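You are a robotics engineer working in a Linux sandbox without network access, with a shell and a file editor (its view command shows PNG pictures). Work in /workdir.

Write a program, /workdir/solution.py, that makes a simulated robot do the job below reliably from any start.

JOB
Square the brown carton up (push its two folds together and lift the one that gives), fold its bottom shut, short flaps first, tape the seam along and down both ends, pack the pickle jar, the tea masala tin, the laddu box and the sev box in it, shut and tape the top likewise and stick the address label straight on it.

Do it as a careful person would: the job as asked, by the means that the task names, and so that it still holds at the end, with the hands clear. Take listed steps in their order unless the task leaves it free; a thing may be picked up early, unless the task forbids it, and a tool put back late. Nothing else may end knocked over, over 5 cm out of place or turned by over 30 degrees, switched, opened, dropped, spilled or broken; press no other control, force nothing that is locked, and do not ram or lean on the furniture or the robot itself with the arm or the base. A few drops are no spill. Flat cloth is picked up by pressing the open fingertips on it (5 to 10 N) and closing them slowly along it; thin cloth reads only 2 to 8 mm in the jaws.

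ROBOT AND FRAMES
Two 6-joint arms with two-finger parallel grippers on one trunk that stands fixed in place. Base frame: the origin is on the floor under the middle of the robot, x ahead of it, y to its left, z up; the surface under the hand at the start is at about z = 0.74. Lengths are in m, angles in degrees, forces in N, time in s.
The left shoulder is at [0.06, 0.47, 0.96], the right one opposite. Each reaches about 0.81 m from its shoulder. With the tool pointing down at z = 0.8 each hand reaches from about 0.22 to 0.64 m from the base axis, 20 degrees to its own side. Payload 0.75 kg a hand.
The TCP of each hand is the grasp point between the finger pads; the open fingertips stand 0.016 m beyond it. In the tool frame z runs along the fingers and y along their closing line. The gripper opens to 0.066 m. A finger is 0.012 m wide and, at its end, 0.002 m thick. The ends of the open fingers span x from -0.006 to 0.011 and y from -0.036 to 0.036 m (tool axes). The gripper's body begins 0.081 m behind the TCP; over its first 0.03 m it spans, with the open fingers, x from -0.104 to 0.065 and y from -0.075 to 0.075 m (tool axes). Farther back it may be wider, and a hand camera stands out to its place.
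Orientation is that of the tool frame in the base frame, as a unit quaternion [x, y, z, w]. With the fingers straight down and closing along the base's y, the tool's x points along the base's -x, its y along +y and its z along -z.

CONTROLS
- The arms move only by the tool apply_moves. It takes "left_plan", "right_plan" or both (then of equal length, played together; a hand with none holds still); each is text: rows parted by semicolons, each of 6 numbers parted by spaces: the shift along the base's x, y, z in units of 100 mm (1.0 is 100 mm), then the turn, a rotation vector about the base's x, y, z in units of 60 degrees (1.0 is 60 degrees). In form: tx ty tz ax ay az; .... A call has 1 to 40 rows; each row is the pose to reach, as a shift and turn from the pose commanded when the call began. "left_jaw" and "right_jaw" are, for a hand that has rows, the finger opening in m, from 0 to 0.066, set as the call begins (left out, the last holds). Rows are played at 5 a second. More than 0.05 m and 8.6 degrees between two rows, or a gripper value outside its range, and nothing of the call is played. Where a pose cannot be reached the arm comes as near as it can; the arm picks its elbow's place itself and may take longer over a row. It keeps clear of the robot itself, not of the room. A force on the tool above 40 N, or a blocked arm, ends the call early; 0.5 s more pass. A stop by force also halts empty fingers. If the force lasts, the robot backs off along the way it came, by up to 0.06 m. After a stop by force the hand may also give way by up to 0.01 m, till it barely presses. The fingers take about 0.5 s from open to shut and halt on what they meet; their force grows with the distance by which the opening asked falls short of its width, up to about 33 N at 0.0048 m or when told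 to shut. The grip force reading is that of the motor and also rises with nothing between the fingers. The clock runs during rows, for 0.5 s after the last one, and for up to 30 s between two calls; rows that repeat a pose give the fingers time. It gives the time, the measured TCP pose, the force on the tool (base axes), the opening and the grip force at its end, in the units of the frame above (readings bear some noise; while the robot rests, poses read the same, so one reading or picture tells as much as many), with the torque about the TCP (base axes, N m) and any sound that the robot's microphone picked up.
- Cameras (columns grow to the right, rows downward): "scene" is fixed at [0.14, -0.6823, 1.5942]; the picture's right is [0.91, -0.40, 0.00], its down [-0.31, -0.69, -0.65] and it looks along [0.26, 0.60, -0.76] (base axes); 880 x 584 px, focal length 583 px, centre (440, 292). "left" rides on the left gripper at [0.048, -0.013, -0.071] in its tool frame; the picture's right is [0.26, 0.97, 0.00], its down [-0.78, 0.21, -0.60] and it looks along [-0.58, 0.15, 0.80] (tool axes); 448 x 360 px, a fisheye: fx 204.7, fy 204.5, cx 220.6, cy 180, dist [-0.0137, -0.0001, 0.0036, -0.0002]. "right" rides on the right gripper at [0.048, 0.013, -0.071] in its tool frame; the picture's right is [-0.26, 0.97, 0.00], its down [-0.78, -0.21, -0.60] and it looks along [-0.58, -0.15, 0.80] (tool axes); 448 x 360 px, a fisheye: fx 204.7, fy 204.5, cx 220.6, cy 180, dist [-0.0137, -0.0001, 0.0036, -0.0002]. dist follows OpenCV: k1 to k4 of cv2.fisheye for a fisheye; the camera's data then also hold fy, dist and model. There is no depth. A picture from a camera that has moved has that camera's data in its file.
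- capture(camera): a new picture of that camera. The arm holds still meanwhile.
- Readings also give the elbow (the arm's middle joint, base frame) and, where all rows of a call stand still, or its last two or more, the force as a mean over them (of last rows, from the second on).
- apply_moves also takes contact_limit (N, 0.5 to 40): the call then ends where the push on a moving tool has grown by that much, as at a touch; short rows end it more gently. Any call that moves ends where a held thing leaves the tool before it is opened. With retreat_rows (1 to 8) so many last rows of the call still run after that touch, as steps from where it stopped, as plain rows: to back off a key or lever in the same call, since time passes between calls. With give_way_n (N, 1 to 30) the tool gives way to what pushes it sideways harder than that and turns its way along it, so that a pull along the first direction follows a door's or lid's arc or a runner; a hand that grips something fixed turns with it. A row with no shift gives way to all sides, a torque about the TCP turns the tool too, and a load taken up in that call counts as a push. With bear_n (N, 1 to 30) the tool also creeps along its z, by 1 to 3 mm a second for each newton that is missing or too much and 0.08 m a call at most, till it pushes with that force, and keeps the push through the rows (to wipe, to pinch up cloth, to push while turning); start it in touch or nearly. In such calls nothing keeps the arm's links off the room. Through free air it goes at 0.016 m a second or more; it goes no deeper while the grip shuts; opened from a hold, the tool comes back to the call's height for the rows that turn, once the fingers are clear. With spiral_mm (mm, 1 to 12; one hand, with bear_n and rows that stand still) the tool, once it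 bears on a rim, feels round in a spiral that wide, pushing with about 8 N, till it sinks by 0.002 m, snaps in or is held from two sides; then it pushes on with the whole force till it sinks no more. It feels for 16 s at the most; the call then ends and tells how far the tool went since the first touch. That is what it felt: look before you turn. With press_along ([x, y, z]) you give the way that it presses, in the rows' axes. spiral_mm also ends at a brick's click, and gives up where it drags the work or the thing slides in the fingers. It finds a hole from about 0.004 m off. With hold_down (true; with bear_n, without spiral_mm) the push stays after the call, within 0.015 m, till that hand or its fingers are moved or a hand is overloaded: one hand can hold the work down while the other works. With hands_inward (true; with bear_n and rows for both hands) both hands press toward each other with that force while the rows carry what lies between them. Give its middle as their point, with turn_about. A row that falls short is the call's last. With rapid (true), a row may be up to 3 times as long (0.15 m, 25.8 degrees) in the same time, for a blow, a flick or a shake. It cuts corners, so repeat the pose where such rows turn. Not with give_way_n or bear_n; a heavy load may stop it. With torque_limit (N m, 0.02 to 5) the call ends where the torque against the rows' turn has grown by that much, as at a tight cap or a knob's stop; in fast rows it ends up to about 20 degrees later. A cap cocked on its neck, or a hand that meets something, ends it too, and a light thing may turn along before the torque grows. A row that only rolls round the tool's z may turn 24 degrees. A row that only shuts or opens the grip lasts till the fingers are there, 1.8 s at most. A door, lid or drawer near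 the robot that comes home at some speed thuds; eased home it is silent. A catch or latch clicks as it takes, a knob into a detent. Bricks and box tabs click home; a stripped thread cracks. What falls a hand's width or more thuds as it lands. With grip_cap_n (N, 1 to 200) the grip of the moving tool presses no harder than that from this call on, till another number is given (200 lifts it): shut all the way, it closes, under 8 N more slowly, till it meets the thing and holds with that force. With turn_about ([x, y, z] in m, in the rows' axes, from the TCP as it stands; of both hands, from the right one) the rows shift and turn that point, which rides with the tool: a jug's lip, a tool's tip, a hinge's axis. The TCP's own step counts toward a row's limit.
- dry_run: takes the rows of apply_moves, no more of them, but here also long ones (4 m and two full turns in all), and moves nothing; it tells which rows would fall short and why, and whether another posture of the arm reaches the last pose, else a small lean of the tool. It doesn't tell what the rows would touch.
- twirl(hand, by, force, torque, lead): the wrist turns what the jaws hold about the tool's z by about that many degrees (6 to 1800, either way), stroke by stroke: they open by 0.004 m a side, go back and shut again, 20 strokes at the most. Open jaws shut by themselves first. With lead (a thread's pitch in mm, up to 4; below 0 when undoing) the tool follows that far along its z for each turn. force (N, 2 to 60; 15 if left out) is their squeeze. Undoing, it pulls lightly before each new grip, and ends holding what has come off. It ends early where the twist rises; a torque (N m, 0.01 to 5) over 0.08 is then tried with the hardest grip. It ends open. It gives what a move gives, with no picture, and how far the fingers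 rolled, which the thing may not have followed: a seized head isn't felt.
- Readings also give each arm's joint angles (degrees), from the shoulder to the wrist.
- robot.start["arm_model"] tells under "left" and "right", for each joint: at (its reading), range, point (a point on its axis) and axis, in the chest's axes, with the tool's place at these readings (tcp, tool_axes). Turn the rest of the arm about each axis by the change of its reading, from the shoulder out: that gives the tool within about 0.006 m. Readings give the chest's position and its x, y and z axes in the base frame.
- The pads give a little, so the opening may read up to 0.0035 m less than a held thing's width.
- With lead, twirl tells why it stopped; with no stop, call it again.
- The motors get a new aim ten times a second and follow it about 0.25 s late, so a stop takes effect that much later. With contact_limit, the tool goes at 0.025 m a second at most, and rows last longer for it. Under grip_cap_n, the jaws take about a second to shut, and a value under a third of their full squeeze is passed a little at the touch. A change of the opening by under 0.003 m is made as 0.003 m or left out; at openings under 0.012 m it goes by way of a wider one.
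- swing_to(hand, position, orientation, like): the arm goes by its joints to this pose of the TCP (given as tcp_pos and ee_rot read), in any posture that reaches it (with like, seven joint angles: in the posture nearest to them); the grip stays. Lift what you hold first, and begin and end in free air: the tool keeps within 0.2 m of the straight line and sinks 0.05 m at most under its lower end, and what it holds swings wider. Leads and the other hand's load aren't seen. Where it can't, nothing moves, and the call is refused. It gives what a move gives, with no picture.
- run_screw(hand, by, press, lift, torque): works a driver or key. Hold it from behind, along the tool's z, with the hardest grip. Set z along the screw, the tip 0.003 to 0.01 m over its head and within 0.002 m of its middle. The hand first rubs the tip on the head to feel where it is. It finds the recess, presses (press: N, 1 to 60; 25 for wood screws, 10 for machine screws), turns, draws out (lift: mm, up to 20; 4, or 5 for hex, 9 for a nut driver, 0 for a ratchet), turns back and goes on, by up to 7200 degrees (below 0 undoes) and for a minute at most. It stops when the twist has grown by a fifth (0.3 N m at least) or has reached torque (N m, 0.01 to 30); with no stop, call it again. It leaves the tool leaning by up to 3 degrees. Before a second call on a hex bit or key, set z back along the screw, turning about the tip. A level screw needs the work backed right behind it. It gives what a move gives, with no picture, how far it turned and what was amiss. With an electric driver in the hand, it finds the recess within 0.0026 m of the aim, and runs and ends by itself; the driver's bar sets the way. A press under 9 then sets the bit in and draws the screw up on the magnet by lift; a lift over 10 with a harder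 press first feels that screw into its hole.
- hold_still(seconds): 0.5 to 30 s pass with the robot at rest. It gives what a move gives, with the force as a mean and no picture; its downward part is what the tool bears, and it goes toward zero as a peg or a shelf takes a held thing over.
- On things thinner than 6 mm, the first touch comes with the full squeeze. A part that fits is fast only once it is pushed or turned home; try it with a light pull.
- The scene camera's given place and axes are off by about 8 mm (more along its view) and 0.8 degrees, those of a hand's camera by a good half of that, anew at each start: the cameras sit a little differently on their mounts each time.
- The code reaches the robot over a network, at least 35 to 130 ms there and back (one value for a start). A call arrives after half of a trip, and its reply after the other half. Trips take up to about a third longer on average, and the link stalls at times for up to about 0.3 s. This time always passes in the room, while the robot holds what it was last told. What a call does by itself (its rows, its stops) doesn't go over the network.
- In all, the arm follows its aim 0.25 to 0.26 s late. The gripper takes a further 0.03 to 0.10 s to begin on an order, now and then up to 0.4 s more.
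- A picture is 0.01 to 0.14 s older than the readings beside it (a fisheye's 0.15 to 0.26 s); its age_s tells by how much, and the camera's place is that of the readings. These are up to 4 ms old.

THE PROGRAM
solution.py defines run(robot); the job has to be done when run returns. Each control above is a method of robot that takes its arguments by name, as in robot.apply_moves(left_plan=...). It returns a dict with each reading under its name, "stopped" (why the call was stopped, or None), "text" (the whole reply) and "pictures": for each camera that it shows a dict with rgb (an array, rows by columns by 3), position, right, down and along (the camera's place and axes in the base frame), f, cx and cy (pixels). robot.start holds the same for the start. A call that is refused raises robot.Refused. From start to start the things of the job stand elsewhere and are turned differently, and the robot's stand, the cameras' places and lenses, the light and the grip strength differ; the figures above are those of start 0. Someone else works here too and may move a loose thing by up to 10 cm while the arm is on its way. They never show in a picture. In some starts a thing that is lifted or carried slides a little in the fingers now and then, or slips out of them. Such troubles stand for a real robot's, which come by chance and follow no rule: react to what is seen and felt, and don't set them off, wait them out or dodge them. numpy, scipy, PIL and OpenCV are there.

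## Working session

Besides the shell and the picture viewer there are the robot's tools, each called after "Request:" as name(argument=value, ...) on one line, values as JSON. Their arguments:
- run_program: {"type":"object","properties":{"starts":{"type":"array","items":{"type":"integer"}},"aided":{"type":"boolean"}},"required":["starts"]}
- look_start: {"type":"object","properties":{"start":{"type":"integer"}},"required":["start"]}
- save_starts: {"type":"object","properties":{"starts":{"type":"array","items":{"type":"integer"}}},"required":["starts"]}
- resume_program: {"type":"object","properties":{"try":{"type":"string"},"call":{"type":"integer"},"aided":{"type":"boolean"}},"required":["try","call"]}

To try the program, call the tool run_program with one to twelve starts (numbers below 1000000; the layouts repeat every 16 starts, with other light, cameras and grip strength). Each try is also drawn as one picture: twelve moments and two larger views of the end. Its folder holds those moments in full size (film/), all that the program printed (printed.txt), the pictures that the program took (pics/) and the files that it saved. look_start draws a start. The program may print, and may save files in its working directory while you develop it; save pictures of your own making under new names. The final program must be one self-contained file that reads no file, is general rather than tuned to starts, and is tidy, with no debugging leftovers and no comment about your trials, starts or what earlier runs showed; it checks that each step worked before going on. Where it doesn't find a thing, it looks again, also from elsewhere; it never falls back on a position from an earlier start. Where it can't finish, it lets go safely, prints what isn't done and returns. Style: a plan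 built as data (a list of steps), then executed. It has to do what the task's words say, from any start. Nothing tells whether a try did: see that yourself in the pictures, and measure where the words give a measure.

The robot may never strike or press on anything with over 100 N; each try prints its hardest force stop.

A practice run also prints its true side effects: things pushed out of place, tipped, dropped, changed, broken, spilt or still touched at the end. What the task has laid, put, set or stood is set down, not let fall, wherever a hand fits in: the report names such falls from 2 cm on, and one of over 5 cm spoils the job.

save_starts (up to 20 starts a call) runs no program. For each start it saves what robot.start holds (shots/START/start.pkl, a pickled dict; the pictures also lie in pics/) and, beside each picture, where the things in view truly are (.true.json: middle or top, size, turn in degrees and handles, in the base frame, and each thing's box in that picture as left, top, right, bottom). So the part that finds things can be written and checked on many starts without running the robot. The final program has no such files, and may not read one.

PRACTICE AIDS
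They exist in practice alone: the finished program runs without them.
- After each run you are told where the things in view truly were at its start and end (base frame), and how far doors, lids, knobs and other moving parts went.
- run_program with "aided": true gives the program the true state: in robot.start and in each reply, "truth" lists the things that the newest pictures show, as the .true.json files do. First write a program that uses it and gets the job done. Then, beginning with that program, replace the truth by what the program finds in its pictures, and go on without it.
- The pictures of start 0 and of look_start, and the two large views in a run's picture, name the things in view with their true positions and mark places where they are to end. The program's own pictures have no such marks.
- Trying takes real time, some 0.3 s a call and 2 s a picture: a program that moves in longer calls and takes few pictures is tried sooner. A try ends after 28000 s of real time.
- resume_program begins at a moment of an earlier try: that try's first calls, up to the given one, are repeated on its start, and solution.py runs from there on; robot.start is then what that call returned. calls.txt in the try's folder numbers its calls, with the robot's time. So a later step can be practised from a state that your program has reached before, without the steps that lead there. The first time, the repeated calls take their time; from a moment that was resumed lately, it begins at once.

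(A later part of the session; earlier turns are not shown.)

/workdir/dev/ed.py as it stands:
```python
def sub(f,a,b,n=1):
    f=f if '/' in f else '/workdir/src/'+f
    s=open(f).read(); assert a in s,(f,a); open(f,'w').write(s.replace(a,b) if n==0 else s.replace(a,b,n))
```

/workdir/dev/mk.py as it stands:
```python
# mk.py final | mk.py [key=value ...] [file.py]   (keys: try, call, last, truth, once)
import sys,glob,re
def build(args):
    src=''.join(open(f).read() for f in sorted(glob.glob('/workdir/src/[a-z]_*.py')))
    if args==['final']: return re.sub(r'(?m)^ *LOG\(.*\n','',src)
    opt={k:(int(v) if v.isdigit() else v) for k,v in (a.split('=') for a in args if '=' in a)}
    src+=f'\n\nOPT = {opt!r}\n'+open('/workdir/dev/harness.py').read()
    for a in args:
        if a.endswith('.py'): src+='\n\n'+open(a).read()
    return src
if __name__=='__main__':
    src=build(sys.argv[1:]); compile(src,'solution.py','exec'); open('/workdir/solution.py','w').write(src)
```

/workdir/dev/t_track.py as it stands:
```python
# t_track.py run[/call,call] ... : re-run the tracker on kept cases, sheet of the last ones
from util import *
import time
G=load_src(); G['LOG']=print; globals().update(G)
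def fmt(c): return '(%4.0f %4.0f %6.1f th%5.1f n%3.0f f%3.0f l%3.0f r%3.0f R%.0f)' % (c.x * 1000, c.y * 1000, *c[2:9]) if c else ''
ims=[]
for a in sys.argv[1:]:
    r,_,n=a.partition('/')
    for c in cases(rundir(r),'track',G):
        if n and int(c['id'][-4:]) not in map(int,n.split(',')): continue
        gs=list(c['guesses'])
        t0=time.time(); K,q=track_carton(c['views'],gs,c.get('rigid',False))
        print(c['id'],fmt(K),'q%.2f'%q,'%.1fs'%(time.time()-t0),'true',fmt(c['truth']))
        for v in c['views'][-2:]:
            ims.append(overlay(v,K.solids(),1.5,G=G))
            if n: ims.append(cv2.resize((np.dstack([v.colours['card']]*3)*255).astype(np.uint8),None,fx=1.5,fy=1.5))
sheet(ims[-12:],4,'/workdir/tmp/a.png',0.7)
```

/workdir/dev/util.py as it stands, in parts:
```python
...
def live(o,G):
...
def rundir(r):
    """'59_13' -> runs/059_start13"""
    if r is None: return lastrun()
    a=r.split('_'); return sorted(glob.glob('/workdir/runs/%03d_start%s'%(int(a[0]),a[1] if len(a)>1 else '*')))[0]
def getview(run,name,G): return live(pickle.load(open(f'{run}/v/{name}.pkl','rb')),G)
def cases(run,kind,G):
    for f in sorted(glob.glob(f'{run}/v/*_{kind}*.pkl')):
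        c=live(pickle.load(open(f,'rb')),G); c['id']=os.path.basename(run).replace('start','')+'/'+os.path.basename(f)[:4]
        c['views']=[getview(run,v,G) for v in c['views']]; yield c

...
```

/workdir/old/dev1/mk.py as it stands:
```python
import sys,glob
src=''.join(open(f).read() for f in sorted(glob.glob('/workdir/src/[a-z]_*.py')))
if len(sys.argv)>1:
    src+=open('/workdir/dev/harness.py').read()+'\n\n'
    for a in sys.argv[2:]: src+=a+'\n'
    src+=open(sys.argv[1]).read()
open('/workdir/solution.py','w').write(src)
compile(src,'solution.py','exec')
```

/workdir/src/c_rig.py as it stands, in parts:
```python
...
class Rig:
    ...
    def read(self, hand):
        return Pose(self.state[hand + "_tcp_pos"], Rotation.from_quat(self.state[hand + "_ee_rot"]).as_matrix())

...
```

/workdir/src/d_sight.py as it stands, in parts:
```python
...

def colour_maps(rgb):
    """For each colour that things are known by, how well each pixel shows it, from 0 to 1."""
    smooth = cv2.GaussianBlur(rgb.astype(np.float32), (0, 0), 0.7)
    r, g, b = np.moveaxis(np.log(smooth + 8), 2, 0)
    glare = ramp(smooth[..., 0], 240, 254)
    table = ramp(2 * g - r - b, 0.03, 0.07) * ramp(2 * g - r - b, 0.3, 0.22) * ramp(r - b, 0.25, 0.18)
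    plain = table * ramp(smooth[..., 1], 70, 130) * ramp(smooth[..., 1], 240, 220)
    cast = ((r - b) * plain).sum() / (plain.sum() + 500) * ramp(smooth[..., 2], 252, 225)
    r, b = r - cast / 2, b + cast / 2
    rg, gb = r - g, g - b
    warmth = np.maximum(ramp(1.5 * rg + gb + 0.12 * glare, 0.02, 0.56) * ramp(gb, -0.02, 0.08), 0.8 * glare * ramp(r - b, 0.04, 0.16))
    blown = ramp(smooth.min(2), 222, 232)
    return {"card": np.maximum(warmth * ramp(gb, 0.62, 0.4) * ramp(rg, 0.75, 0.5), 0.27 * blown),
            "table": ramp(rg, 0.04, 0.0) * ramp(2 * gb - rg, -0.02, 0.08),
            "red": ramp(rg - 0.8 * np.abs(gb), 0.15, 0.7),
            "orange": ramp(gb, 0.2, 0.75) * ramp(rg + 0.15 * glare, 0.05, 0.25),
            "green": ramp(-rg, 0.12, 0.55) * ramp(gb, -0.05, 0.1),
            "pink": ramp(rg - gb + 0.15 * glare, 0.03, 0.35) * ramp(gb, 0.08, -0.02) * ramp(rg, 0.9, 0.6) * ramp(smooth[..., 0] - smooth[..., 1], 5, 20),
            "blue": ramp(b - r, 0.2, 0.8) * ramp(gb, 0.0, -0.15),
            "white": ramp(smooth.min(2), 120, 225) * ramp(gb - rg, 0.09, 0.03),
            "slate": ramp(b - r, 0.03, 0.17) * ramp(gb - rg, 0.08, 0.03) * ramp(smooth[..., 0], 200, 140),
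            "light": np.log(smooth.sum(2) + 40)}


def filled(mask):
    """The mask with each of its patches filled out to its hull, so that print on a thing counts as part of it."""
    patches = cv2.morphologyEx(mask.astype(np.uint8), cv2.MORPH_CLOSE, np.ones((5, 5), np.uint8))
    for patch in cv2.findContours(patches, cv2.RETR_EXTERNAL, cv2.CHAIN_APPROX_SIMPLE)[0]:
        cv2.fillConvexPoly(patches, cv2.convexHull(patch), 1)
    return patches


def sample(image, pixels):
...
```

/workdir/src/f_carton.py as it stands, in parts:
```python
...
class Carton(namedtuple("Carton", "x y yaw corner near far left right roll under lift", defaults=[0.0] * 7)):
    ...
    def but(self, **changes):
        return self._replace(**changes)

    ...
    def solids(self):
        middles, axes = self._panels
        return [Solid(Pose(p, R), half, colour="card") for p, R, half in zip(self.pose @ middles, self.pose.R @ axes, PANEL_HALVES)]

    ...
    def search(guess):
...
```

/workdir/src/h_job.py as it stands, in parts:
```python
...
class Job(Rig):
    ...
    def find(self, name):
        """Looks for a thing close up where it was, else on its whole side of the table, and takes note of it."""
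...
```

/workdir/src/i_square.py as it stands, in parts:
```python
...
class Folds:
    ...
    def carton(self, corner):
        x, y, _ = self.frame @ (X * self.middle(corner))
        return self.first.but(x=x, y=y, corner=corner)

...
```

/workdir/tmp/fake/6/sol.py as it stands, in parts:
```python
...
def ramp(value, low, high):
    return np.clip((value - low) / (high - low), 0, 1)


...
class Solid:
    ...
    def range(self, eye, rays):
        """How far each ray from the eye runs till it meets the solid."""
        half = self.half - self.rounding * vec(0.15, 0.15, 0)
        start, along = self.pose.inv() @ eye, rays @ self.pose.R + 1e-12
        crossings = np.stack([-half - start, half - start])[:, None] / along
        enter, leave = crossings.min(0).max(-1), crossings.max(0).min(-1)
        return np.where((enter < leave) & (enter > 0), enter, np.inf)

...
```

```bash
cd /workdir; awk '/^== 12 /,0' runs/088_start67/log.txt | grep -v -E "vantage|choose hugging|choose carrying" | cut -c1-260 | head -50; echo; awk '/^== 25 /,0' runs/088_start73/log.txt | grep -v -E "vantage|choose hugging|choose carrying" | cut -c1-220 | head -70
```

```text
== 12 spread the long flaps [202] sim 468 real 862
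  choose push_flaps 0.0169 [((0.0169), ((1.069295135278137), 10, 45, 315), ''), ((0.0179), ((-178.9307048647219), 30, 0, 0), '')]
   mv 203 ('l', [2, 1, -13, 1, 1, 1], [-4, 3, 0]) ('r', [1, -4, -7, -2, 1, 0], [1, 1, 2])
  track [205] (341 -29 -88.8 th89.8 n0 f3 l-45 r-48 R0) q0.62 1.5s true (336 -28 -89.3 th89.8 n1 f1 l-45 r-50 R0)
   mv 206 ('l', [-1, -5, 13, -1, 0, 0], [-5, 3, 8]) ('r', [5, 0, 9, 0, -1, 1], [4, 2, 8])
   mv 208 ('l', [-3, 0, -3, 0, 1, 0], [5, -3, 0]) ('r', [1, 1, 2, 1, 0, 0], [1, -1, -3])
   mv 209 ('l', [1, -2, 6, 0, -1, -1], [3, -4, 0]) ('r', [-1, 1, 1, -2, 1, -1], [3, 3, 0])
  track [211] (343 -30 -89.4 th90.0 n-42 f-33 l6 r-48 R0) q0.64 10.8s true (337 -29 -89.8 th89.8 n-43 f-38 l-45 r-50 R0)
== 13 pack the pickle jar [211] sim 490 real 904
   mv 212 ('r', [0, 2, 3, 1, -1, 0], [4, 1, 0])
   mv 213 ('l', [-1, 0, 4, 0, 0, 0], [4, -2, 0])
  find [214] pickle jar [374. 271.] 3.3 q0.77 0.1s err [ 6. -2.] -49.7
  choose pack left -0.0161 (0, 0, 180) <-15 L1@1 ball17 left flap>
!! [214] attempt 0 Failure('the left hand has no room') [('pack', 2344), ('choose', 496)]
  (again)
   mv 216 ('l', [0, 1, 0, 0, 0, 0], [2, -1, -1]) ('r', [0, 0, 0, 0, 0, 0], [2, 0, -2])
   mv 217 ('l', [1, 1, 1, 0, 0, 0], [1, 0, -2]) ('r', [4, -1, 1, 0, 0, 0], [1, 0, -3])
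   mv 218 ('l', [2, 1, -1, 0, 0, 0], [2, -1, 0])
   mv 219 ('r', [-2, 1, -1, 0, 0, 1], [0, 0, 1])
   mv 220 ('l', [-3, -3, -3, 0, 0, 0], [-2, 5, -1]) ('r', [0, -1, -2, 0, 1, 0], [-2, -3, -1])
  track [222] (343 -30 -89.3 th89.8 n-42 f-30 l6 r-48 R0) q0.67 2.2s true (337 -29 -89.8 th89.8 n-43 f-38 l-45 r-50 R0)
   mv 223 ('r', [1, 0, 4, 0, 0, 0], [3, 1, 1])
   mv 224 ('l', [-1, 2, 5, 0, 0, 0], [3, -2, -1])
  find [225] pickle jar [375. 272.] 37.5 q0.79 0.1s err [ 7. -1.] -15.5
  choose pack left -0.0163 (0, 0, 180) <-15 L1@1 ball13 left flap>
!! [225] attempt 1 Failure('the left hand has no room') [('pack', 2344), ('choose', 496)]
  (again)
   mv 227 ('l', [0, 0, 0, 0, 0, 0], [3, -2, 0]) ('r', [0, 0, 0, 0, 0, 0], [2, 0, 0])
   mv 228 ('l', [4, -2, -1, 0, 0, 0], [1, 0, -2]) ('r', [3, -1, 0, 0, 0, 0], [1, 0, -2])
   mv 229 ('l', [0, -5, 1, 0, 0, 0], [3, -1, 1])
   mv 230 ('r', [0, 5, 1, 0, 0, 0], [0, 0, 1])
   mv 231 ('l', [-1, 2, -4, 0, 0, 0], [-2, 3, -1]) ('r', [1, -2, -6, 0, 0, 0], [-2, -3, 0])
  track [233] (343 -29 -89.4 th89.4 n-42 f-27 l60 r-48 R0) q0.63 3.7s true (337 -29 -89.8 th89.8 n-43 f-38 l-45 r-50 R0)
   mv 234 ('r', [-3, 2, 5, 0, 0, 0], [3, 0, 1])
   mv 235 ('l', [-1, 2, 4, 0, 0, 0], [3, -2, 0])
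  find [236] pickle jar [374. 272.] 18.0 q0.89 0.1s err [ 6. -1.] -35.0
  choose pack left -0.011 (0, 0, 180) <-10 L1@1 ball11 left flap>
!! [236] attempt 2 Failure('the left hand has no room') [('pack', 2344), ('choose', 496)]
  (again)
   mv 238 ('l', [0, 1, 0, 0, 0, 0], [2, -1, 0]) ('r', [0, 0, 0, 0, 0, 0], [3, 0, 0])
   mv 239 ('l', [2, 1, -1, 0, 0, 0], [0, 0, -1]) ('r', [4, -1, 0, 0, 0, 0], [1, 0, -3])
   mv 240 ('l', [4, -1, 0, 0, 0, 0], [4, -1, 1])
   mv 241 ('r', [0, 2, -2, 0, 0, 0], [0, 0, 2])
   mv 242 ('l', [-7, -1, -6, 0, 0, 0], [-1, 4, -2]) ('r', [-1, -5, -2, 0, 0, 0], [-2, -3, -1])
  track [244] (343 -30 -89.5 th89.9 n-42 f-30 l57 r-48 R0) q0.68 4.2s true (337 -29 -89.8 th89.8 n-43 f-38 l-45 r-50 R0)
   mv 245 ('r', [0, 5, 5, 0, -1, 0], [3, 1, 0])
   mv 246 ('l', [5, 1, 2, 0, 0, 0], [4, -1, 0])
  find [247] pickle jar [374. 272.] 2.6 q0.82 0.2s err [ 6. -1.] -50.4
  choose pack left -0.0102 (0, 0, 180) <-9 L1@1 ball11 left flap>
!! [247] attempt 3 Failure('the left hand has no room') [('pack', 2344), ('choose', 496)]

== 25 put the tape gun back [396] sim 887 real 1655
== 26 stick the label on [396] sim 887 real 1655
  label [ 0.1422  0.1017 -7.9456] 0.11
   mv 397 ('l', [0, -3, 7, 1, -1, 0], [3, -1, 2])
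   mv 398 ('r', [0, 2, 6, -1, 0, 1], [4, 0, 0])
  find [399] address label [ 335. -454.] -9.6 q0.95 0.2s err [ 3. -0.] 0.4
  choose take_label right -0.009 (<<run_path>.Pose object at 0x7f0ab7663a70>, (0.0004379254609867371), -75, 30, False) <3 L0@1 ball34 trunk>
   mv 400 ('r', [2, -1, 2, -1, 1, 0], [2, 2, 1])
   mv 401 ('r', [-1, 0, 1, 0, 0, 0], [-2, -2, 1])
   mv 402 ('r', [0, 1, 0, 0, 0, 0], [-2, -1, 2])
   mv 403 ('r', [1, 0, 5, -1, -1, 0], [-3, 0, 18])
   mv 404 ('r', [0, -2, 0, 0, 0, 0], [0, 0, -3])
  choose lay_label right 0.011 (<<run_path>.Pose object at 0x7f0ab7779a30>, (0.0004379254609867371)) 
  choose lay_label left 0.0196 ((54.73690867327158), 25, 20, 270) 
   mv 405 ('r', [-1, 2, -4, -1, 2, 0], [0, 0, 2])
   mv 406 ('r', [1, 0, 1, 0, 0, 0], [-2, -1, 2])
   mv 407 ('l', [-2, 3, -12, 1, 1, 0], [-4, 6, 1])
   mv 408 ('l', [-1, 1, -1, 0, 0, 0], [1, -1, 1])
   mv 409 ('l', [1, -3, 10, -1, -1, 0], [-3, 7, 7])
   mv 410 ('r', [-1, -1, -3, 0, 1, 0], [2, 1, -4])
   mv 411 ('r', [1, 0, -1, 0, 0, 0], [-3, -1, 2])
   mv 412 ('r', [-1, 0, -3, 0, 1, 0], [3, 0, -3])
   mv 413 ('l', [1, -3, 2, 0, 0, 0], [0, 1, -2]) ('r', [-1, 0, 0, 0, 0, 0], [2, 1, -4])
   mv 414 ('l', [4, 1, 2, 0, 0, 0], [2, -5, 0]) ('r', [1, 0, 3, 0, 0, 1], [1, 0, -3])
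  track [416] (365 -132 -35.2 th90.0 n90 f90 l90 r90 R0) q0.62 0.3s true (358 -131 -35.6 th90.2 n90 f90 l90 r90 R0)
  label [-0.0031 -0.0406 20.5249] 0.92
== 27 press the label down [416] sim 940 real 1744
  label [-0.0031 -0.0406 20.5249] 0.92
   mv 417 ('l', [-1, -2, 9, 0, -1, 0], [3, -1, 2])
  choose smooth_label right 0.0185 ((-14.716333216076787), 0, 0, 0) 
   mv 418 ('r', [-2, -1, -2, -1, 0, 0], [-3, -3, -1])
   mv 420 ('r', [0, 1, 1, 0, 0, 0], [0, -1, -2])
   mv 421 ('l', [-1, 0, -8, 1, 1, 0], [-2, 5, -1]) ('r', [2, -1, 0, 0, 1, 0], [3, 2, 0])
  track [423] (364 -132 -35.2 th90.0 n90 f90 l90 r90 R0) q0.67 0.3s true (358 -131 -35.6 th90.2 n90 f90 l90 r90 R0)
  label [-0.0027 -0.0409 20.5171] 0.91
!! [423] attempt 0 Failure("the label doesn't lie straight on the carton") [('smooth_label', 2525)]
  (again)
   mv 425 ('l', [0, 0, 0, 0, 0, 0], [-2, 3, -1]) ('r', [0, 0, 0, 0, 0, 0], [2, 2, 0])
   mv 426 ('l', [3, 0, 0, 0, 0, 0], [0, 0, -2]) ('r', [0, 1, 0, 0, 0, 0], [0, -1, -3])
   mv 427 ('l', [-1, -1, 9, 0, -1, 0], [4, 0, 1])
   mv 428 ('r', [0, 1, 2, 0, 0, 0], [-3, -1, -1])
   mv 429 ('l', [0, 2, -9, 1, 0, 0], [-3, 4, -1]) ('r', [-1, -1, -2, 0, 0, 0], [0, 0, 2])
  track [431] (364 -132 -35.1 th90.0 n90 f90 l90 r90 R0) q0.58 0.3s true (358 -131 -35.6 th90.2 n90 f90 l90 r90 R0)
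  label [-0.0033 -0.0406 20.4701] 0.91
   mv 432 ('l', [-1, 0, 9, 0, -1, 0], [3, -1, 1])
  choose smooth_label right 0.0185 ((-14.648091657662238), 0, 0, 0) 
   mv 433 ('r', [-1, -1, -2, -1, 0, 0], [-3, -3, -1])
   mv 435 ('r', [0, 1, 1, 0, 0, 0], [0, 0, -3])
   mv 436 ('l', [-1, -2, -8, 1, 0, 0], [-3, 5, 0]) ('r', [2, 0, 1, 1, 1, 0], [3, 3, 1])
  track [438] (365 -131 -35.3 th90.0 n90 f90 l90 r90 R0) q0.66 0.3s true (358 -131 -35.6 th90.2 n90 f90 l90 r90 R0)
  label [-0.0027 -0.0415 20.5786] 0.94
!! [438] attempt 1 Failure("the label doesn't lie straight on the carton") [('smooth_label', 2525)]
  (again)
   mv 440 ('l', [0, -1, 0, 0, 0, 0], [-2, 3, 0]) ('r', [0, 0, 0, 0, 0, 0], [3, 2, 1])
   mv 441 ('l', [3, 1, 1, 0, 0, 0], [0, 0, -3]) ('r', [1, 0, 0, 0, 0, 0], [0, 1, -2])
   mv 442 ('l', [-2, -1, 7, 0, -1, 0], [3, 0, 0])
   mv 443 ('r', [0, 2, 2, 0, -1, 0], [-3, -1, -2])
   mv 444 ('l', [0, 1, -9, 1, 1, 0], [-3, 4, -1]) ('r', [-1, -1, -3, 0, 0, 0], [-1, 0, 0])
  track [446] (364 -132 -35.3 th90.0 n90 f90 l90 r90 R0) q0.61 0.3s true (358 -131 -35.6 th90.2 n90 f90 l90 r90 R0)
  label [-0.0032 -0.0405 20.6566] 0.91
   mv 447 ('l', [-2, 0, 9, 0, -1, 0], [3, -2, 0])
  choose smooth_label right 0.0185 ((-14.640453775257992), 0, 0, 0) 
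   mv 448 ('r', [-1, -2, -1, -1, 0, 0], [-3, -3, 0])
   mv 450 ('r', [1, 1, 1, 0, 0, -1], [0, -1, -2])
   mv 451 ('l', [1, 0, -9, 0, 1, 0], [-2, 6, 0]) ('r', [2, 0, 0, 1, 1, 1], [3, 3, 0])
  track [453] (364 -132 -35.3 th90.0 n90 f90 l90 r90 R0) q0.59 0.3s true (358 -131 -35.6 th90.2 n90 f90 l90 r90 R0)
  label [-0.0026 -0.0406 20.6525] 0.9
!! [453] attempt 2 Failure("the label doesn't lie straight on the carton") [('smooth_label', 2525)]
  (again)
   mv 455 ('l', [0, 0, 0, 0, 0, 0], [-2, 3, 0]) ('r', [0, 0, 0, 0, 0, 0], [3, 2, 0])
```

```bash
cd /workdir/dev; python3 t_track.py 88_67/211,222; ls ../runs/088_start73/film ../runs/088_start73/pics | tail -40; ls ../runs/088_start73/v | awk '$0>"0396" && $0<"0420"'
```

```text
088_67/0211 ( 343  -30  -89.4 th 90.0 n-42 f-33 l  6 r-48 R0) q0.64 2.2s true ( 337  -29  -89.8 th 89.8 n-43 f-38 l-45 r-50 R0)
088_67/0222 ( 343  -30  -89.3 th 89.8 n-42 f-30 l  6 r-48 R0) q0.67 1.9s true ( 337  -29  -89.8 th 89.8 n-43 f-38 l-45 r-50 R0)
466_left.json
466_left.png
467_right.json
467_right.png
473_left.json
473_left.png
474_right.json
474_right.png
482_left.json
482_left.png
483_right.json
483_right.png
489_left.json
489_left.png
490_right.json
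490_right.png
497_left.json
497_left.png
498_right.json
498_right.png
505_left.json
505_left.png
506_right.json
506_right.png
513_left.json
513_left.png
514_right.json
514_right.png
520_left.json
520_left.png
521_right.json
521_right.png
528_left.json
528_left.png
529_right.json
529_right.png
536_left.json
536_left.png
537_right.json
537_right.png
0396_right.pkl
0399_findadd.pkl
0399_right.pkl
0415_left.pkl
0416_right.pkl
0416_track.pkl
```

View /workdir/tmp/a.png

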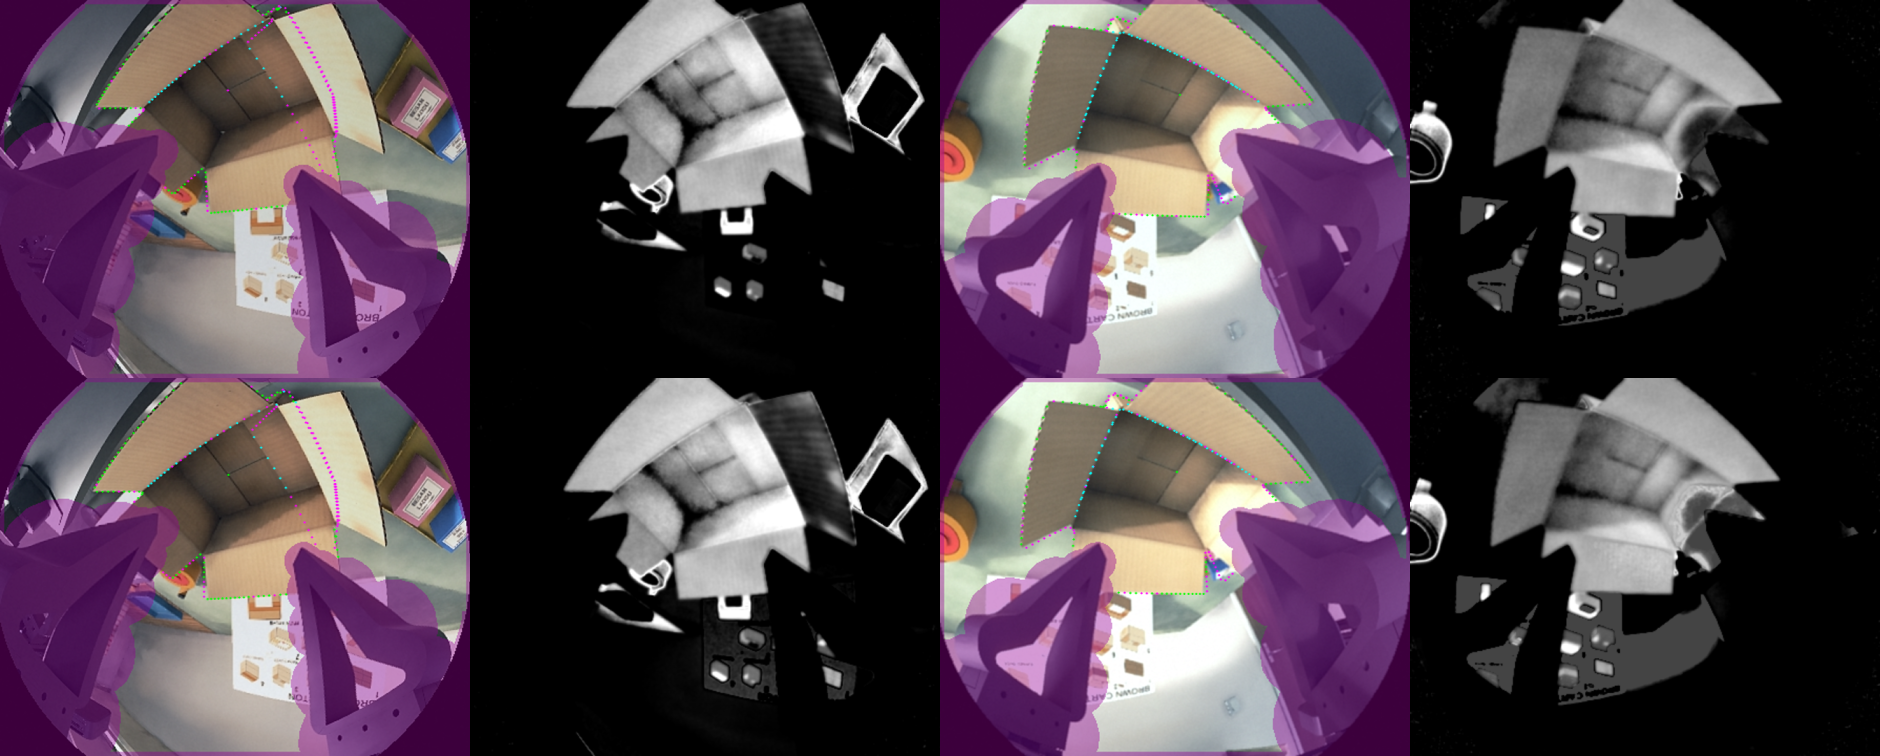

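```bash
cd /workdir/dev; cat > /tmp/t.py <<'EOF'
from off import *
import glob
for r,n in (('88_67','0210_left'),('88_67','0221_left'),('88_67','0211_right'),('88_85','0308_left'),('88_85','0342_left')):
    v=getview(rundir(r),n,G)
    s=cv2.GaussianBlur(v.rgb.astype(np.float32),(0,0),1.5)
    yy,xx=np.mgrid[:360,:448]; rad=np.hypot(xx-220,yy-180)
    print(r,n)
    for a in range(0,220,30):
        m=(rad>=a)&(rad<a+30)&(v.hidden==0)
        if m.sum()>50: print('  ',a,np.percentile(s[m],99.5,axis=0).round())
    print('  flap',s[60,320].round(),s[100,345].round(),s[30,300].round())
for d in sorted(glob.glob('/workdir/runs/088_*')):
    for cam in ('left','right'):
        W=[]
        for f in sorted(glob.glob(d+f'/v/*_{cam}.pkl'))[::2]:
            v=live(pickle.load(open(f,'rb')),G)
            s=cv2.GaussianBlur(v.rgb.astype(np.float32),(0,0),1.5)
            W.append(np.percentile(s[v.hidden==0],99.5,axis=0))
        W=np.array(W); print(d[-7:],cam,'min',W.min(0).round(),'p10',np.percentile(W,10,axis=0).round(),'med',np.median(W,0).round(),'max',W.max(0).round())
EOF
PYTHONPATH=/workdir/dev:$PYTHONPATH python3 /tmp/t.py
```

```text
88_67 0210_left
   0 [206. 209. 212.]
   30 [207. 211. 214.]
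   60 [209. 212. 216.]
   90 [211. 214. 218.]
   120 [211. 214. 216.]
   150 [202. 200. 188.]
   180 [200. 196. 176.]
   210 [207. 204. 199.]
  flap [201. 198. 169.] [202. 200. 173.] [200. 199. 171.]
88_67 0221_left
   0 [215. 185. 153.]
   30 [225. 229. 232.]
   60 [227. 231. 235.]
   90 [229. 233. 236.]
   120 [229. 233. 237.]
   150 [219. 216. 202.]
   180 [217. 207. 191.]
   210 [223. 221. 215.]
  flap [218. 215. 183.] [218. 202. 165.] [217. 214. 183.]
88_67 0211_right
   0 [241. 221. 177.]
   30 [247. 255. 255.]
   60 [248. 255. 255.]
   90 [249. 255. 255.]
   120 [237. 244. 241.]
   150 [219. 226. 205.]
   180 [233. 243. 222.]
   210 [238. 245. 227.]
  flap [170. 154. 130.] [143. 146. 145.] [129. 140. 146.]
88_85 0308_left
   0 [230. 239. 239.]
   30 [231. 243. 244.]
   60 [231. 243. 247.]
   90 [231. 244. 249.]
   120 [231. 243. 249.]
   150 [231. 242. 247.]
   180 [232. 240. 244.]
   210 [232. 241. 206.]
  flap [229. 241. 238.] [193. 196. 186.] [229. 241. 247.]
88_85 0342_left
   0 [224. 229. 228.]
   30 [233. 245. 246.]
   60 [233. 246. 248.]
   90 [234. 246. 251.]
   120 [233. 246. 251.]
   150 [233. 246. 251.]
   180 [234. 246. 250.]
   210 [235. 247. 207.]
  flap [229. 242. 247.] [232. 245. 250.] [230. 238. 215.]
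start64 left min [219. 227. 228.] p10 [231. 239. 238.] med [253. 254. 254.] max [255. 255. 255.]
start64 right min [209. 206. 199.] p10 [221. 222. 218.] med [231. 231. 232.] max [254. 254. 252.]
start67 left min [201. 203. 199.] p10 [202. 205. 207.] med [215. 217. 220.] max [242. 246. 250.]
start67 right min [226. 243. 237.] p10 [233. 247. 250.] med [240. 255. 255.] max [255. 255. 255.]
start68 left min [225. 219. 210.] p10 [235. 229. 222.] med [242. 239. 236.] max [255. 254. 255.]
start68 right min [245. 233. 201.] p10 [253. 248. 239.] med [255. 255. 255.] max [255. 255. 255.]
start71 left min [248. 250. 231.] p10 [254. 253. 244.] med [255. 255. 255.] max [255. 255. 255.]
start71 right min [234. 219. 194.] p10 [245. 232. 209.] med [255. 250. 241.] max [255. 255. 255.]
start73 left min [197. 203. 210.] p10 [232. 226. 230.] med [254. 252. 252.] max [255. 255. 255.]
start73 right min [188. 213. 222.] p10 [218. 225. 229.] med [237. 241. 244.] max [253. 254. 255.]
start74 left min [255. 255. 254.] p10 [255. 255. 255.] med [255. 255. 255.] max [255. 255. 255.]
start74 right min [221. 220. 222.] p10 [227. 226. 227.] med [250. 250. 250.] max [255. 255. 255.]
start75 left min [219. 219. 221.] p10 [239. 241. 244.] med [253. 251. 251.] max [255. 255. 255.]
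start75 right min [239. 232. 225.] p10 [248. 242. 240.] med [255. 255. 255.] max [255. 255. 255.]
start76 left min [226. 215. 218.] p10 [239. 235. 238.] med [253. 251. 253.] max [255. 255. 255.]
start76 right min [229. 221. 220.] p10 [238. 229. 225.] med [255. 252. 249.] max [255. 255. 255.]
start78 left min [241. 238. 222.] p10 [250. 243. 236.] med [255. 255. 250.] max [255. 255. 255.]
start78 right min [219. 207. 189.] p10 [227. 226. 217.] med [232. 235. 232.] max [255. 255. 255.]
start82 left min [241. 228. 219.] p10 [245. 236. 229.] med [254. 248. 247.] max [255. 255. 255.]
start82 right min [190. 185. 178.] p10 [215. 209. 203.] med [244. 240. 237.] max [255. 255. 255.]
start85 left min [226. 221. 216.] p10 [233. 243. 247.] med [244. 254. 254.] max [255. 255. 255.]
start85 right min [195. 196. 195.] p10 [216. 217. 213.] med [226. 226. 224.] max [255. 251. 244.]
start86 left min [201. 205. 207.] p10 [209. 213. 215.] med [223. 226. 228.] max [244. 250. 251.]
start86 right min [233. 236. 232.] p10 [242. 244. 243.] med [254. 255. 253.] max [255. 255. 255.]
```

```bash
cd /workdir; ls runs | tr '\n' ' ' | cut -c1-3000; du -sh runs; cat dev/t_find.py; cat dev/mk.py | head -60; grep -n "colours\[" src/*.py | grep -v "^src/d_sight"
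```

```text
002_start0 004_start3 004_start8 005_start8 006_start8 007_start8 008_start8 009_start8 010_start8 011_start8 012_start8 013_start1 014_start1 015_start1 016_start1 017_start1 018_start1 019_start1 020_start1 021_start1 022_start1 023_start1 024_start1 025_start1 026_start1 027_start1 028_start1 029_start1 030_start1 031_start1 032_start1 033_start1 034_start1 035_start1 036_start1 037_start1 038_start1 039_start1 040_start1 041_start1 042_start1 043_start1 044_start1 045_start1 046_start1 047_start1 048_start1 049_start1 050_start1 051_start1 052_start1 053_start1 054_start1 055_start1 056_start1 057_start1 058_start1 059_start1 059_start13 060_start1 061_start1 062_start1 063_start1 064_start1 065_start1 066_start1 067_start1 068_start1 069_start1 070_start1 071_start1 072_start1 073_start1 074_start1 075_start1 076_start0 076_start13 076_start14 076_start2 076_start3 076_start4 076_start5 076_start9 077_start0 077_start12 077_start13 077_start14 077_start15 077_start2 077_start3 077_start4 077_start8 077_start9 078_start0 078_start10 078_start11 078_start12 078_start2 078_start3 078_start6 078_start7 079_start11 080_start11 081_start0 081_start10 081_start11 081_start12 081_start14 081_start2 081_start3 081_start4 081_start6 081_start9 082_start2 083_start1 083_start11 083_start12 083_start13 083_start14 083_start15 083_start3 083_start5 083_start6 083_start7 083_start8 084_start32 084_start34 084_start35 084_start36 084_start37 084_start38 084_start39 084_start41 084_start42 084_start44 084_start45 084_start46 085_start33 085_start38 085_start40 085_start43 085_start44 085_start45 085_start47 085_start48 085_start49 085_start52 085_start58 085_start61 086_start48 086_start58 086_start60 086_start63 086_start65 086_start66 086_start68 086_start70 087_start65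 087_start68 087_start69 087_start70 088_start64 088_start67 088_start68 088_start71 088_start73 088_start74 088_start75 088_start76 088_start78 088_start82 088_start85 088_start86 
11G	runs
# t_find.py run[/n,n] ...: re-run find_thing on kept cases, draw overlays
from off import *
ims=[]
for a in sys.argv[1:]:
    r,_,ns=a.partition('/')
    for c in cases(rundir(r),'find',G):
        if ns and int(c['id'][-4:]) not in map(int,ns.split(',')): continue
        P,q=G['_find'](c['views'],c['name'],c['near'],c.get('reach',0.12)); t=c['truth']
        print(c['id'],c['name'],(P.p*1000).round(),round(heading(P.R[:,0]),1),'q%.2f'%q, '' if t is None else ('err',((P.p-t.p)*1000).round()[:2],round(wrap(heading(P.R[:,0])-heading(t.R[:,0]),180),1)))
        for v in c['views']:
            im=overlay(v,parts_at(c['name'],P),2,G=G); m=((v.project(P.p)*2).astype(int)).clip((200,160),(696,560)); ims.append(im[m[1]-160:m[1]+160,m[0]-200:m[0]+200])
sheet(ims,4 if len(ims)>6 else 3,'/workdir/tmp/a.png')
# mk.py final | mk.py [key=value ...] [file.py]   (keys: try, call, last, truth, once)
import sys,glob,re
def build(args):
    src=''.join(open(f).read() for f in sorted(glob.glob('/workdir/src/[a-z]_*.py')))
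    if args==['final']: return re.sub(r'(?m)^ *LOG\(.*\n','',src)
    opt={k:(int(v) if v.isdigit() else v) for k,v in (a.split('=') for a in args if '=' in a)}
    src+=f'\n\nOPT = {opt!r}\n'+open('/workdir/dev/harness.py').read()
    for a in args:
        if a.endswith('.py'): src+='\n\n'+open(a).read()
    return src
if __name__=='__main__':
    src=build(sys.argv[1:]); compile(src,'solution.py','exec'); open('/workdir/solution.py','w').write(src)
src/a_base.py:201:            likeness = self.colours[colour]
src/e_flat.py:46:    evidence = (2 * view.colours["card"] - 1) * (1 - view.hidden)
src/e_flat.py:66:            finds = [(edges, *trace(view, view.colours["card"], edges, reach), 0.1)]
src/g_things.py:68:        table, points = from_above(view, view.colours["table"] * (1 - view.hidden), TABLE, (0.29, 0.0), (0.13, 0.4), 0.004)
src/g_things.py:83:    layers = [from_above(view, view.colours["table"] * (1 - view.hidden), TABLE, (0.55, -0.45), (0.37, 0.35), 0.005) for view in views]
```

```bash
cd /workdir; cat > /tmp/e.py <<'EOF'
import sys; sys.path.insert(0,'/workdir/dev')
from ed import sub
s=open('/workdir/src/d_sight.py').read()
a=s.index('def colour_maps'); b=s.index('def filled')
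new='''def colour_maps(rgb):
    """For each colour that things are known by, how well each pixel shows it, from 0 to 1.

    In glare, card pales to cream and then to white, and the pink box to a white patch on the tray or in the carton."""
    smooth = cv2.GaussianBlur(rgb.astype(np.float32), (0, 0), 0.7)
    level = (smooth + 1) / np.maximum(np.percentile(smooth, 99.5, axis=(0, 1)), 190).astype(np.float32)
    r, g, b = np.moveaxis(np.log(smooth + 8), 2, 0)
    glare, blown = ramp(level[..., 0], 0.91, 0.96), ramp(level.min(2), 0.87, 0.91)
    table = ramp(2 * g - r - b, 0.03, 0.07) * ramp(2 * g - r - b, 0.3, 0.22) * ramp(r - b, 0.25, 0.18)
    plain = table * ramp(smooth[..., 1], 70, 130) * ramp(level[..., 1], 0.95, 0.87)
    cast = ((r - b) * plain).sum() / (plain.sum() + 500) * ramp(level[..., 2], 0.99, 0.88)
    r, b = r - cast / 2, b + cast / 2
    rg, gb = r - g, g - b
    cream = glare * ramp(np.minimum(r - b, np.log(level[..., 0] / level[..., 2])), 0.04, 0.16)
    warmth = np.maximum(ramp(1.5 * rg + gb + 0.12 * glare, 0.02, 0.56) * ramp(gb, -0.02, 0.08), 0.8 * cream)
    orange = ramp(gb, 0.2, 0.75) * ramp(rg + 0.15 * glare, 0.05, 0.25)
    blue = ramp(b - r, 0.2, 0.8) * ramp(gb, 0.0, -0.15)
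    pink = ramp(rg - gb + 0.15 * glare, 0.03, 0.35) * ramp(gb, 0.08, -0.02) * ramp(rg, 0.9, 0.6) * ramp(smooth[..., 0] - smooth[..., 1], 5, 20)
    enclosed = (filled(orange > 0.6) | ndimage.binary_fill_holes(warmth > 0.4)) > filled(blue > 0.4)
    return {"card": np.maximum(warmth * ramp(gb, 0.62, 0.4) * ramp(rg, 0.75, 0.5), 0.27 * blown),
            "table": ramp(rg, 0.04, 0.0) * ramp(2 * gb - rg, -0.02, 0.08),
            "red": ramp(rg - 0.8 * np.abs(gb), 0.15, 0.7),
            "orange": orange,
            "green": ramp(-rg, 0.12, 0.55) * ramp(gb, -0.05, 0.1),
            "pink": np.maximum(pink, 0.55 * blown * enclosed),
            "blue": blue,
            "white": ramp(smooth.min(2), 120, 225) * ramp(gb - rg, 0.09, 0.03),
            "slate": ramp(b - r, 0.03, 0.17) * ramp(gb - rg, 0.08, 0.03) * ramp(smooth[..., 0], 200, 140),
            "light": np.log(smooth.sum(2) + 40)}


'''
open('/workdir/src/d_sight.py','w').write(s[:a]+new+s[b:])
EOF
python3 /tmp/e.py
cat > dev/reg.py <<'EOF'
# reg.py TAG [old]: regression of flap angles / finds / rigid fits on logged cases -> /tmp/reg_TAG.pkl
from util import *
import multiprocessing as mp, re
SRC=sys.argv[2] if len(sys.argv)>2 else '/workdir/src'
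G={}
for f in sorted(glob.glob(SRC+'/[a-z]_*.py')): exec(compile(open(f).read(),f,'exec'),G)
G['LOG']=lambda *a:None
KIND=os.environ.get('KIND','track,find').split(',')
def fresh(c):
    for v in c['views']:
        for k in ('colours','murk'): v.__dict__.pop(k,None)
        v.evidences={}
def work(d):
    out={}
    if 'track' in KIND:
      for c in cases(d,'track',G):
        T=c['truth']; K=c.get('found')
        if T is None or c.get('rigid'): continue
        if not isinstance(K,G['Carton']): K=K[0] if K else None
        if K is None or K.roll or T.roll or np.hypot(K.x-T.x,K.y-T.y)>0.02 or abs(G['wrap'](K.yaw-T.yaw,360))>8: continue
        fresh(c); g=c['guesses'][0]
        K=K.but(near=T.near,far=T.far,left=T.left,right=T.right) if not K.is_shut else K
        _,q=G['fit_edges'](c['views'],lambda v:G['Carton'](*v,*K[3:]).solids(),K[:3],np.array([0.007,0.007,2.7]))
        out[c['id'],'q']=(q,)
        if K.is_shut: continue
        for w in G['WALLS']:
            if getattr(T,w)>78: continue
            out[c['id'],w]=(G['flap_angle'](c['views'],K,w,getattr(g,w)),getattr(T,w),getattr(g,w))
    if 'find' in KIND:
      for c in cases(d,'find',G):
        if c['truth'] is None: continue
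        fresh(c)
        P,q=G['find_thing'](c['views'],c['name'],c['near'],c.get('reach',0.12))
        out[c['id'],c['name']]=(np.linalg.norm((P.p-c['truth'].p)[:2]),q)
    return out
if __name__=='__main__':
    seen={}
    for d in sorted(glob.glob('/workdir/runs/08[3-9]_*')+glob.glob('/workdir/runs/09*')): seen[d.split('start')[1]]=d
    ds=[d for s,d in seen.items() if int(s)>=int(os.environ.get('FROM',0))]
    R={}
    with mp.Pool(2) as p:
        for o in p.imap_unordered(work,ds): R.update(o)
    pickle.dump(R,open(f'/tmp/reg_{sys.argv[1]}.pkl','wb'))
EOF
cat > dev/regcmp.py <<'EOF'
import sys,pickle,numpy as np
A,B=[pickle.load(open(f'/tmp/reg_{t}.pkl','rb')) for t in sys.argv[1:3]]
W=('near','far','left','right')
ks=[k for k in A if k in B]
for R in (A,B):
    e=np.array([abs(R[k][0]-R[k][1]) for k in ks if k[1] in W] or [0]); q=np.array([R[k][0] for k in ks if k[1]=='q'] or [0])
    print('flaps',len(e),'>12:',(e>12).sum(),'>20:',(e>20).sum(),'>35:',(e>35).sum(),'q mean %.3f p2 %.2f'%(q.mean(),np.percentile(q,2)), end=' | ')
    for n in ('pickle jar','tea masala tin','laddu box','sev box','tape gun','address label'):
        f=np.array([R[k] for k in ks if k[1]==n] or [(0,0)]); print(n[:5],len(f),'miss',((f[:,0]>0.02)|(f[:,1]<0.42)).sum(),'false',((f[:,0]>0.02)&(f[:,1]>0.42)).sum(),'q%.2f'%f[:,1].mean(),end='; ')
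    print()
for k in sorted(ks):
    a,b=A[k],B[k]
    if k[1] in W:
        if max(abs(a[0]-a[1]),abs(b[0]-b[1]))>20: print(k,'true %.0f exp %.0f: %.0f -> %.0f'%(a[1],a[2],a[0],b[0]))
    elif k[1]=='q':
        if b[0]<a[0]-0.1: print(k,'%.2f -> %.2f'%(a[0],b[0]))
    elif (b[0]>0.02 or b[1]<0.42) and not (a[0]>0.02 or a[1]<0.42) or b[0]>0.02 and b[1]>0.42: print(k,'%.0f q%.2f -> %.0f q%.2f'%(a[0]*1000,a[1],b[0]*1000,b[1]))
EOF
cd dev; export OMP_NUM_THREADS=1; time (FROM=32 python3 reg.py old ../old/src_088; FROM=32 python3 reg.py new); python3 regcmp.py old new
```

```text
flaps 1462 >12: 40 >20: 26 >35: 19 q mean 0.659 p2 0.51 | pickl 135 miss 9 false 7 q0.81; tea m 127 miss 7 false 7 q0.88; laddu 156 miss 35 false 6 q0.76; sev b 125 miss 7 false 7 q0.82; tape  304 miss 1 false 1 q0.75; addre 95 miss 1 false 0 q0.80; 
flaps 1462 >12: 33 >20: 19 >35: 12 q mean 0.654 p2 0.51 | pickl 135 miss 9 false 7 q0.81; tea m 127 miss 7 false 7 q0.88; laddu 156 miss 16 false 6 q0.82; sev b 125 miss 7 false 7 q0.83; tape  304 miss 1 false 1 q0.75; addre 95 miss 1 false 0 q0.81; 
('084_34/0385', 'far') true 49 exp 50: 69 -> 69
('084_35/0309', 'right') true -16 exp 5: 12 -> 12
('084_35/0324', 'right') true -20 exp 12: 12 -> 12
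('084_35/0339', 'right') true -22 exp 12: 15 -> 15
('084_35/0354', 'right') true -22 exp 18: 12 -> 12
('084_41/0403', 'right') true -23 exp 6: 12 -> 12
('084_41/0418', 'right') true -23 exp 12: 15 -> 15
('084_46/0391', 'near') true -7 exp 81: 81 -> 81
('084_46/0391', 'right') true -18 exp 5: 3 -> 3
('084_46/0406', 'near') true -7 exp 84: 81 -> 81
('085_38/0036', 'laddu box') 27 q0.86 -> 26 q0.90
('085_38/0036', 'pickle jar') 21 q0.84 -> 21 q0.84
('085_38/0036', 'sev box') 28 q0.67 -> 28 q0.67
('085_38/0036', 'tea masala tin') 22 q0.83 -> 22 q0.83
('085_38/0243', 'pickle jar') 21 q0.95 -> 21 q0.95
('085_38/0245', 'pickle jar') 21 q0.76 -> 21 q0.76
('085_38/0259', 'tea masala tin') 25 q0.95 -> 25 q0.95
('085_38/0261', 'tea masala tin') 24 q0.83 -> 24 q0.83
('085_38/0275', 'laddu box') 21 q0.94 -> 21 q0.89
('085_38/0291', 'sev box') 25 q0.98 -> 25 q0.98
('085_38/0293', 'sev box') 26 q0.72 -> 26 q0.72
('085_38/0434', 'tape gun') 20 q0.77 -> 20 q0.77
('085_40/0429', 'q') 0.59 -> 0.49
('085_49/0138', 'left') true 36 exp 73: 72 -> 72
('085_49/0138', 'right') true 42 exp 73: 75 -> 75
('085_49/0155', 'right') true 42 exp 81: 84 -> 84
('085_49/0162', 'right') true 42 exp 81: 81 -> 81
('087_70/0036', 'laddu box') 25 q0.86 -> 25 q0.90
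('087_70/0036', 'pickle jar') 21 q0.81 -> 21 q0.81
('087_70/0036', 'sev box') 30 q0.77 -> 30 q0.86
('087_70/0036', 'tea masala tin') 23 q0.83 -> 23 q0.90
('088_67/0211', 'left') true -45 exp -45: 6 -> -45
('088_67/0222', 'left') true -45 exp 6: 6 -> -45
('088_67/0233', 'left') true -45 exp 6: 54 -> -42
('088_67/0244', 'left') true -45 exp 60: 63 -> -45
('088_67/0255', 'left') true -45 exp 57: 51 -> -45
('088_85/0309', 'left') true -47 exp -42: 15 -> -42
('088_85/0320', 'left') true -47 exp 12: 15 -> 15
('088_85/0329', 'left') true -47 exp -9: -6 -> -6
('088_85/0343', 'left') true -47 exp -6: -6 -> -6
('088_85/0358', 'left') true -47 exp -6: -3 -> -3
('088_85/0373', 'left') true -47 exp -3: -6 -> -6
('088_85/0388', 'left') true -47 exp -6: -3 -> -48
('088_86/0036', 'laddu box') 27 q0.81 -> 28 q0.86
('088_86/0036', 'pickle jar') 22 q0.71 -> 22 q0.74
('088_86/0036', 'sev box') 32 q0.64 -> 31 q0.63
('088_86/0036', 'tea masala tin') 25 q0.64 -> 25 q0.72
('088_86/0213', 'pickle jar') 23 q0.86 -> 23 q0.86
('088_86/0215', 'pickle jar') 21 q0.70 -> 21 q0.70
('088_86/0229', 'tea masala tin') 27 q0.92 -> 27 q0.89
('088_86/0231', 'tea masala tin') 25 q0.86 -> 25 q0.92
('088_86/0245', 'laddu box') 23 q0.97 -> 23 q0.91
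('088_86/0247', 'laddu box') 20 q1.00 -> 20 q0.92
('088_86/0261', 'sev box') 26 q0.85 -> 26 q0.83
('088_86/0263', 'sev box') 28 q0.72 -> 28 q0.70
real	7m8.286s
user	13m49.623s
sys	0m9.005s
```

```bash
cd /workdir; cat > /tmp/t.py <<'EOF'
import glob,re
for d in sorted(glob.glob('/workdir/runs/08[3-9]_*')):
    t=open(d+'/log.txt').read()
    i=t.find('== 26 ')
    if i<0: continue
    L=t[i:].split('\n')
    k=[j for j,l in enumerate(L) if 'choose take_label' in l]
    if not k: continue
    j=k[0]
    ch=re.search(r'right (\S+) .*\), (-?\d+), (\d+), (\w+)\)',L[j])
    mv=[l for l in L[j+1:j+9] if l.startswith('   mv')][:5]
    f=[re.findall(r'\[([^\]]*)\]',m) for m in mv]
    lab=[l for l in L[j:] if l.startswith('  label')]
    fnd=[l for l in L[:j+4] if 'find [' in l]
    print(d[-11:],len(k),ch.groups(),'|',f[2][1],'|',f[3][0][:10],f[3][1],'|',lab[-1][8:] if lab else '', fnd[-1].split('err')[1] if fnd and 'err' in fnd[-1] else '')
EOF
python3 /tmp/t.py
```

```text
--
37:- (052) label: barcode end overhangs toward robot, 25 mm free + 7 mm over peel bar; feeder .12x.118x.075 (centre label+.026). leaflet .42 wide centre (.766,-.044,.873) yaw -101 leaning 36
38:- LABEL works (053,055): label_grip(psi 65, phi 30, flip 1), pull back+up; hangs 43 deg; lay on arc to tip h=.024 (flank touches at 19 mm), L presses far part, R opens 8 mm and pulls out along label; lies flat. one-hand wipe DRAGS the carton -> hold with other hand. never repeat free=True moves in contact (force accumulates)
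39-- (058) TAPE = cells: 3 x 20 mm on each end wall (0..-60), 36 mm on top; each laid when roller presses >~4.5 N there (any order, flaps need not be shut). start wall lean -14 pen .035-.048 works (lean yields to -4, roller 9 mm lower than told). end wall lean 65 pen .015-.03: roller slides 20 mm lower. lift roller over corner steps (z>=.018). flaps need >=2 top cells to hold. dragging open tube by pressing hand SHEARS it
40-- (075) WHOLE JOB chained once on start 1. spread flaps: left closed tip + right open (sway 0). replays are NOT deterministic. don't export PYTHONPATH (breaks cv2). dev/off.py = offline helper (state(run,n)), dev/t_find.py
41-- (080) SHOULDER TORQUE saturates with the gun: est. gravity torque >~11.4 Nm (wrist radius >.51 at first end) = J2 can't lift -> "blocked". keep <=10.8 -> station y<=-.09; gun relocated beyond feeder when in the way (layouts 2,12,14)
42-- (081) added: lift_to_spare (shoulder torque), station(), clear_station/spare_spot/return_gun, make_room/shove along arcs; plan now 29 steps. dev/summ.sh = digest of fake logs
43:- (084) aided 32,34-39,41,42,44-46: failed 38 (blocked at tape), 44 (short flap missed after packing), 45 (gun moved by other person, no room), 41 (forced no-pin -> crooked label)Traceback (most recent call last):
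  File "/tmp/t.py", line 15, in <module>
    print(d[-11:],len(k),ch.groups(),'|',f[2][1],'|',f[3][0][:10],f[3][1],'|',lab[-1][8:] if lab else '', fnd[-1].split('err')[1] if fnd and 'err' in fnd[-1] else '')
                         ^^^^^^^^^
AttributeError: 'NoneType' object has no attribute 'groups'
```

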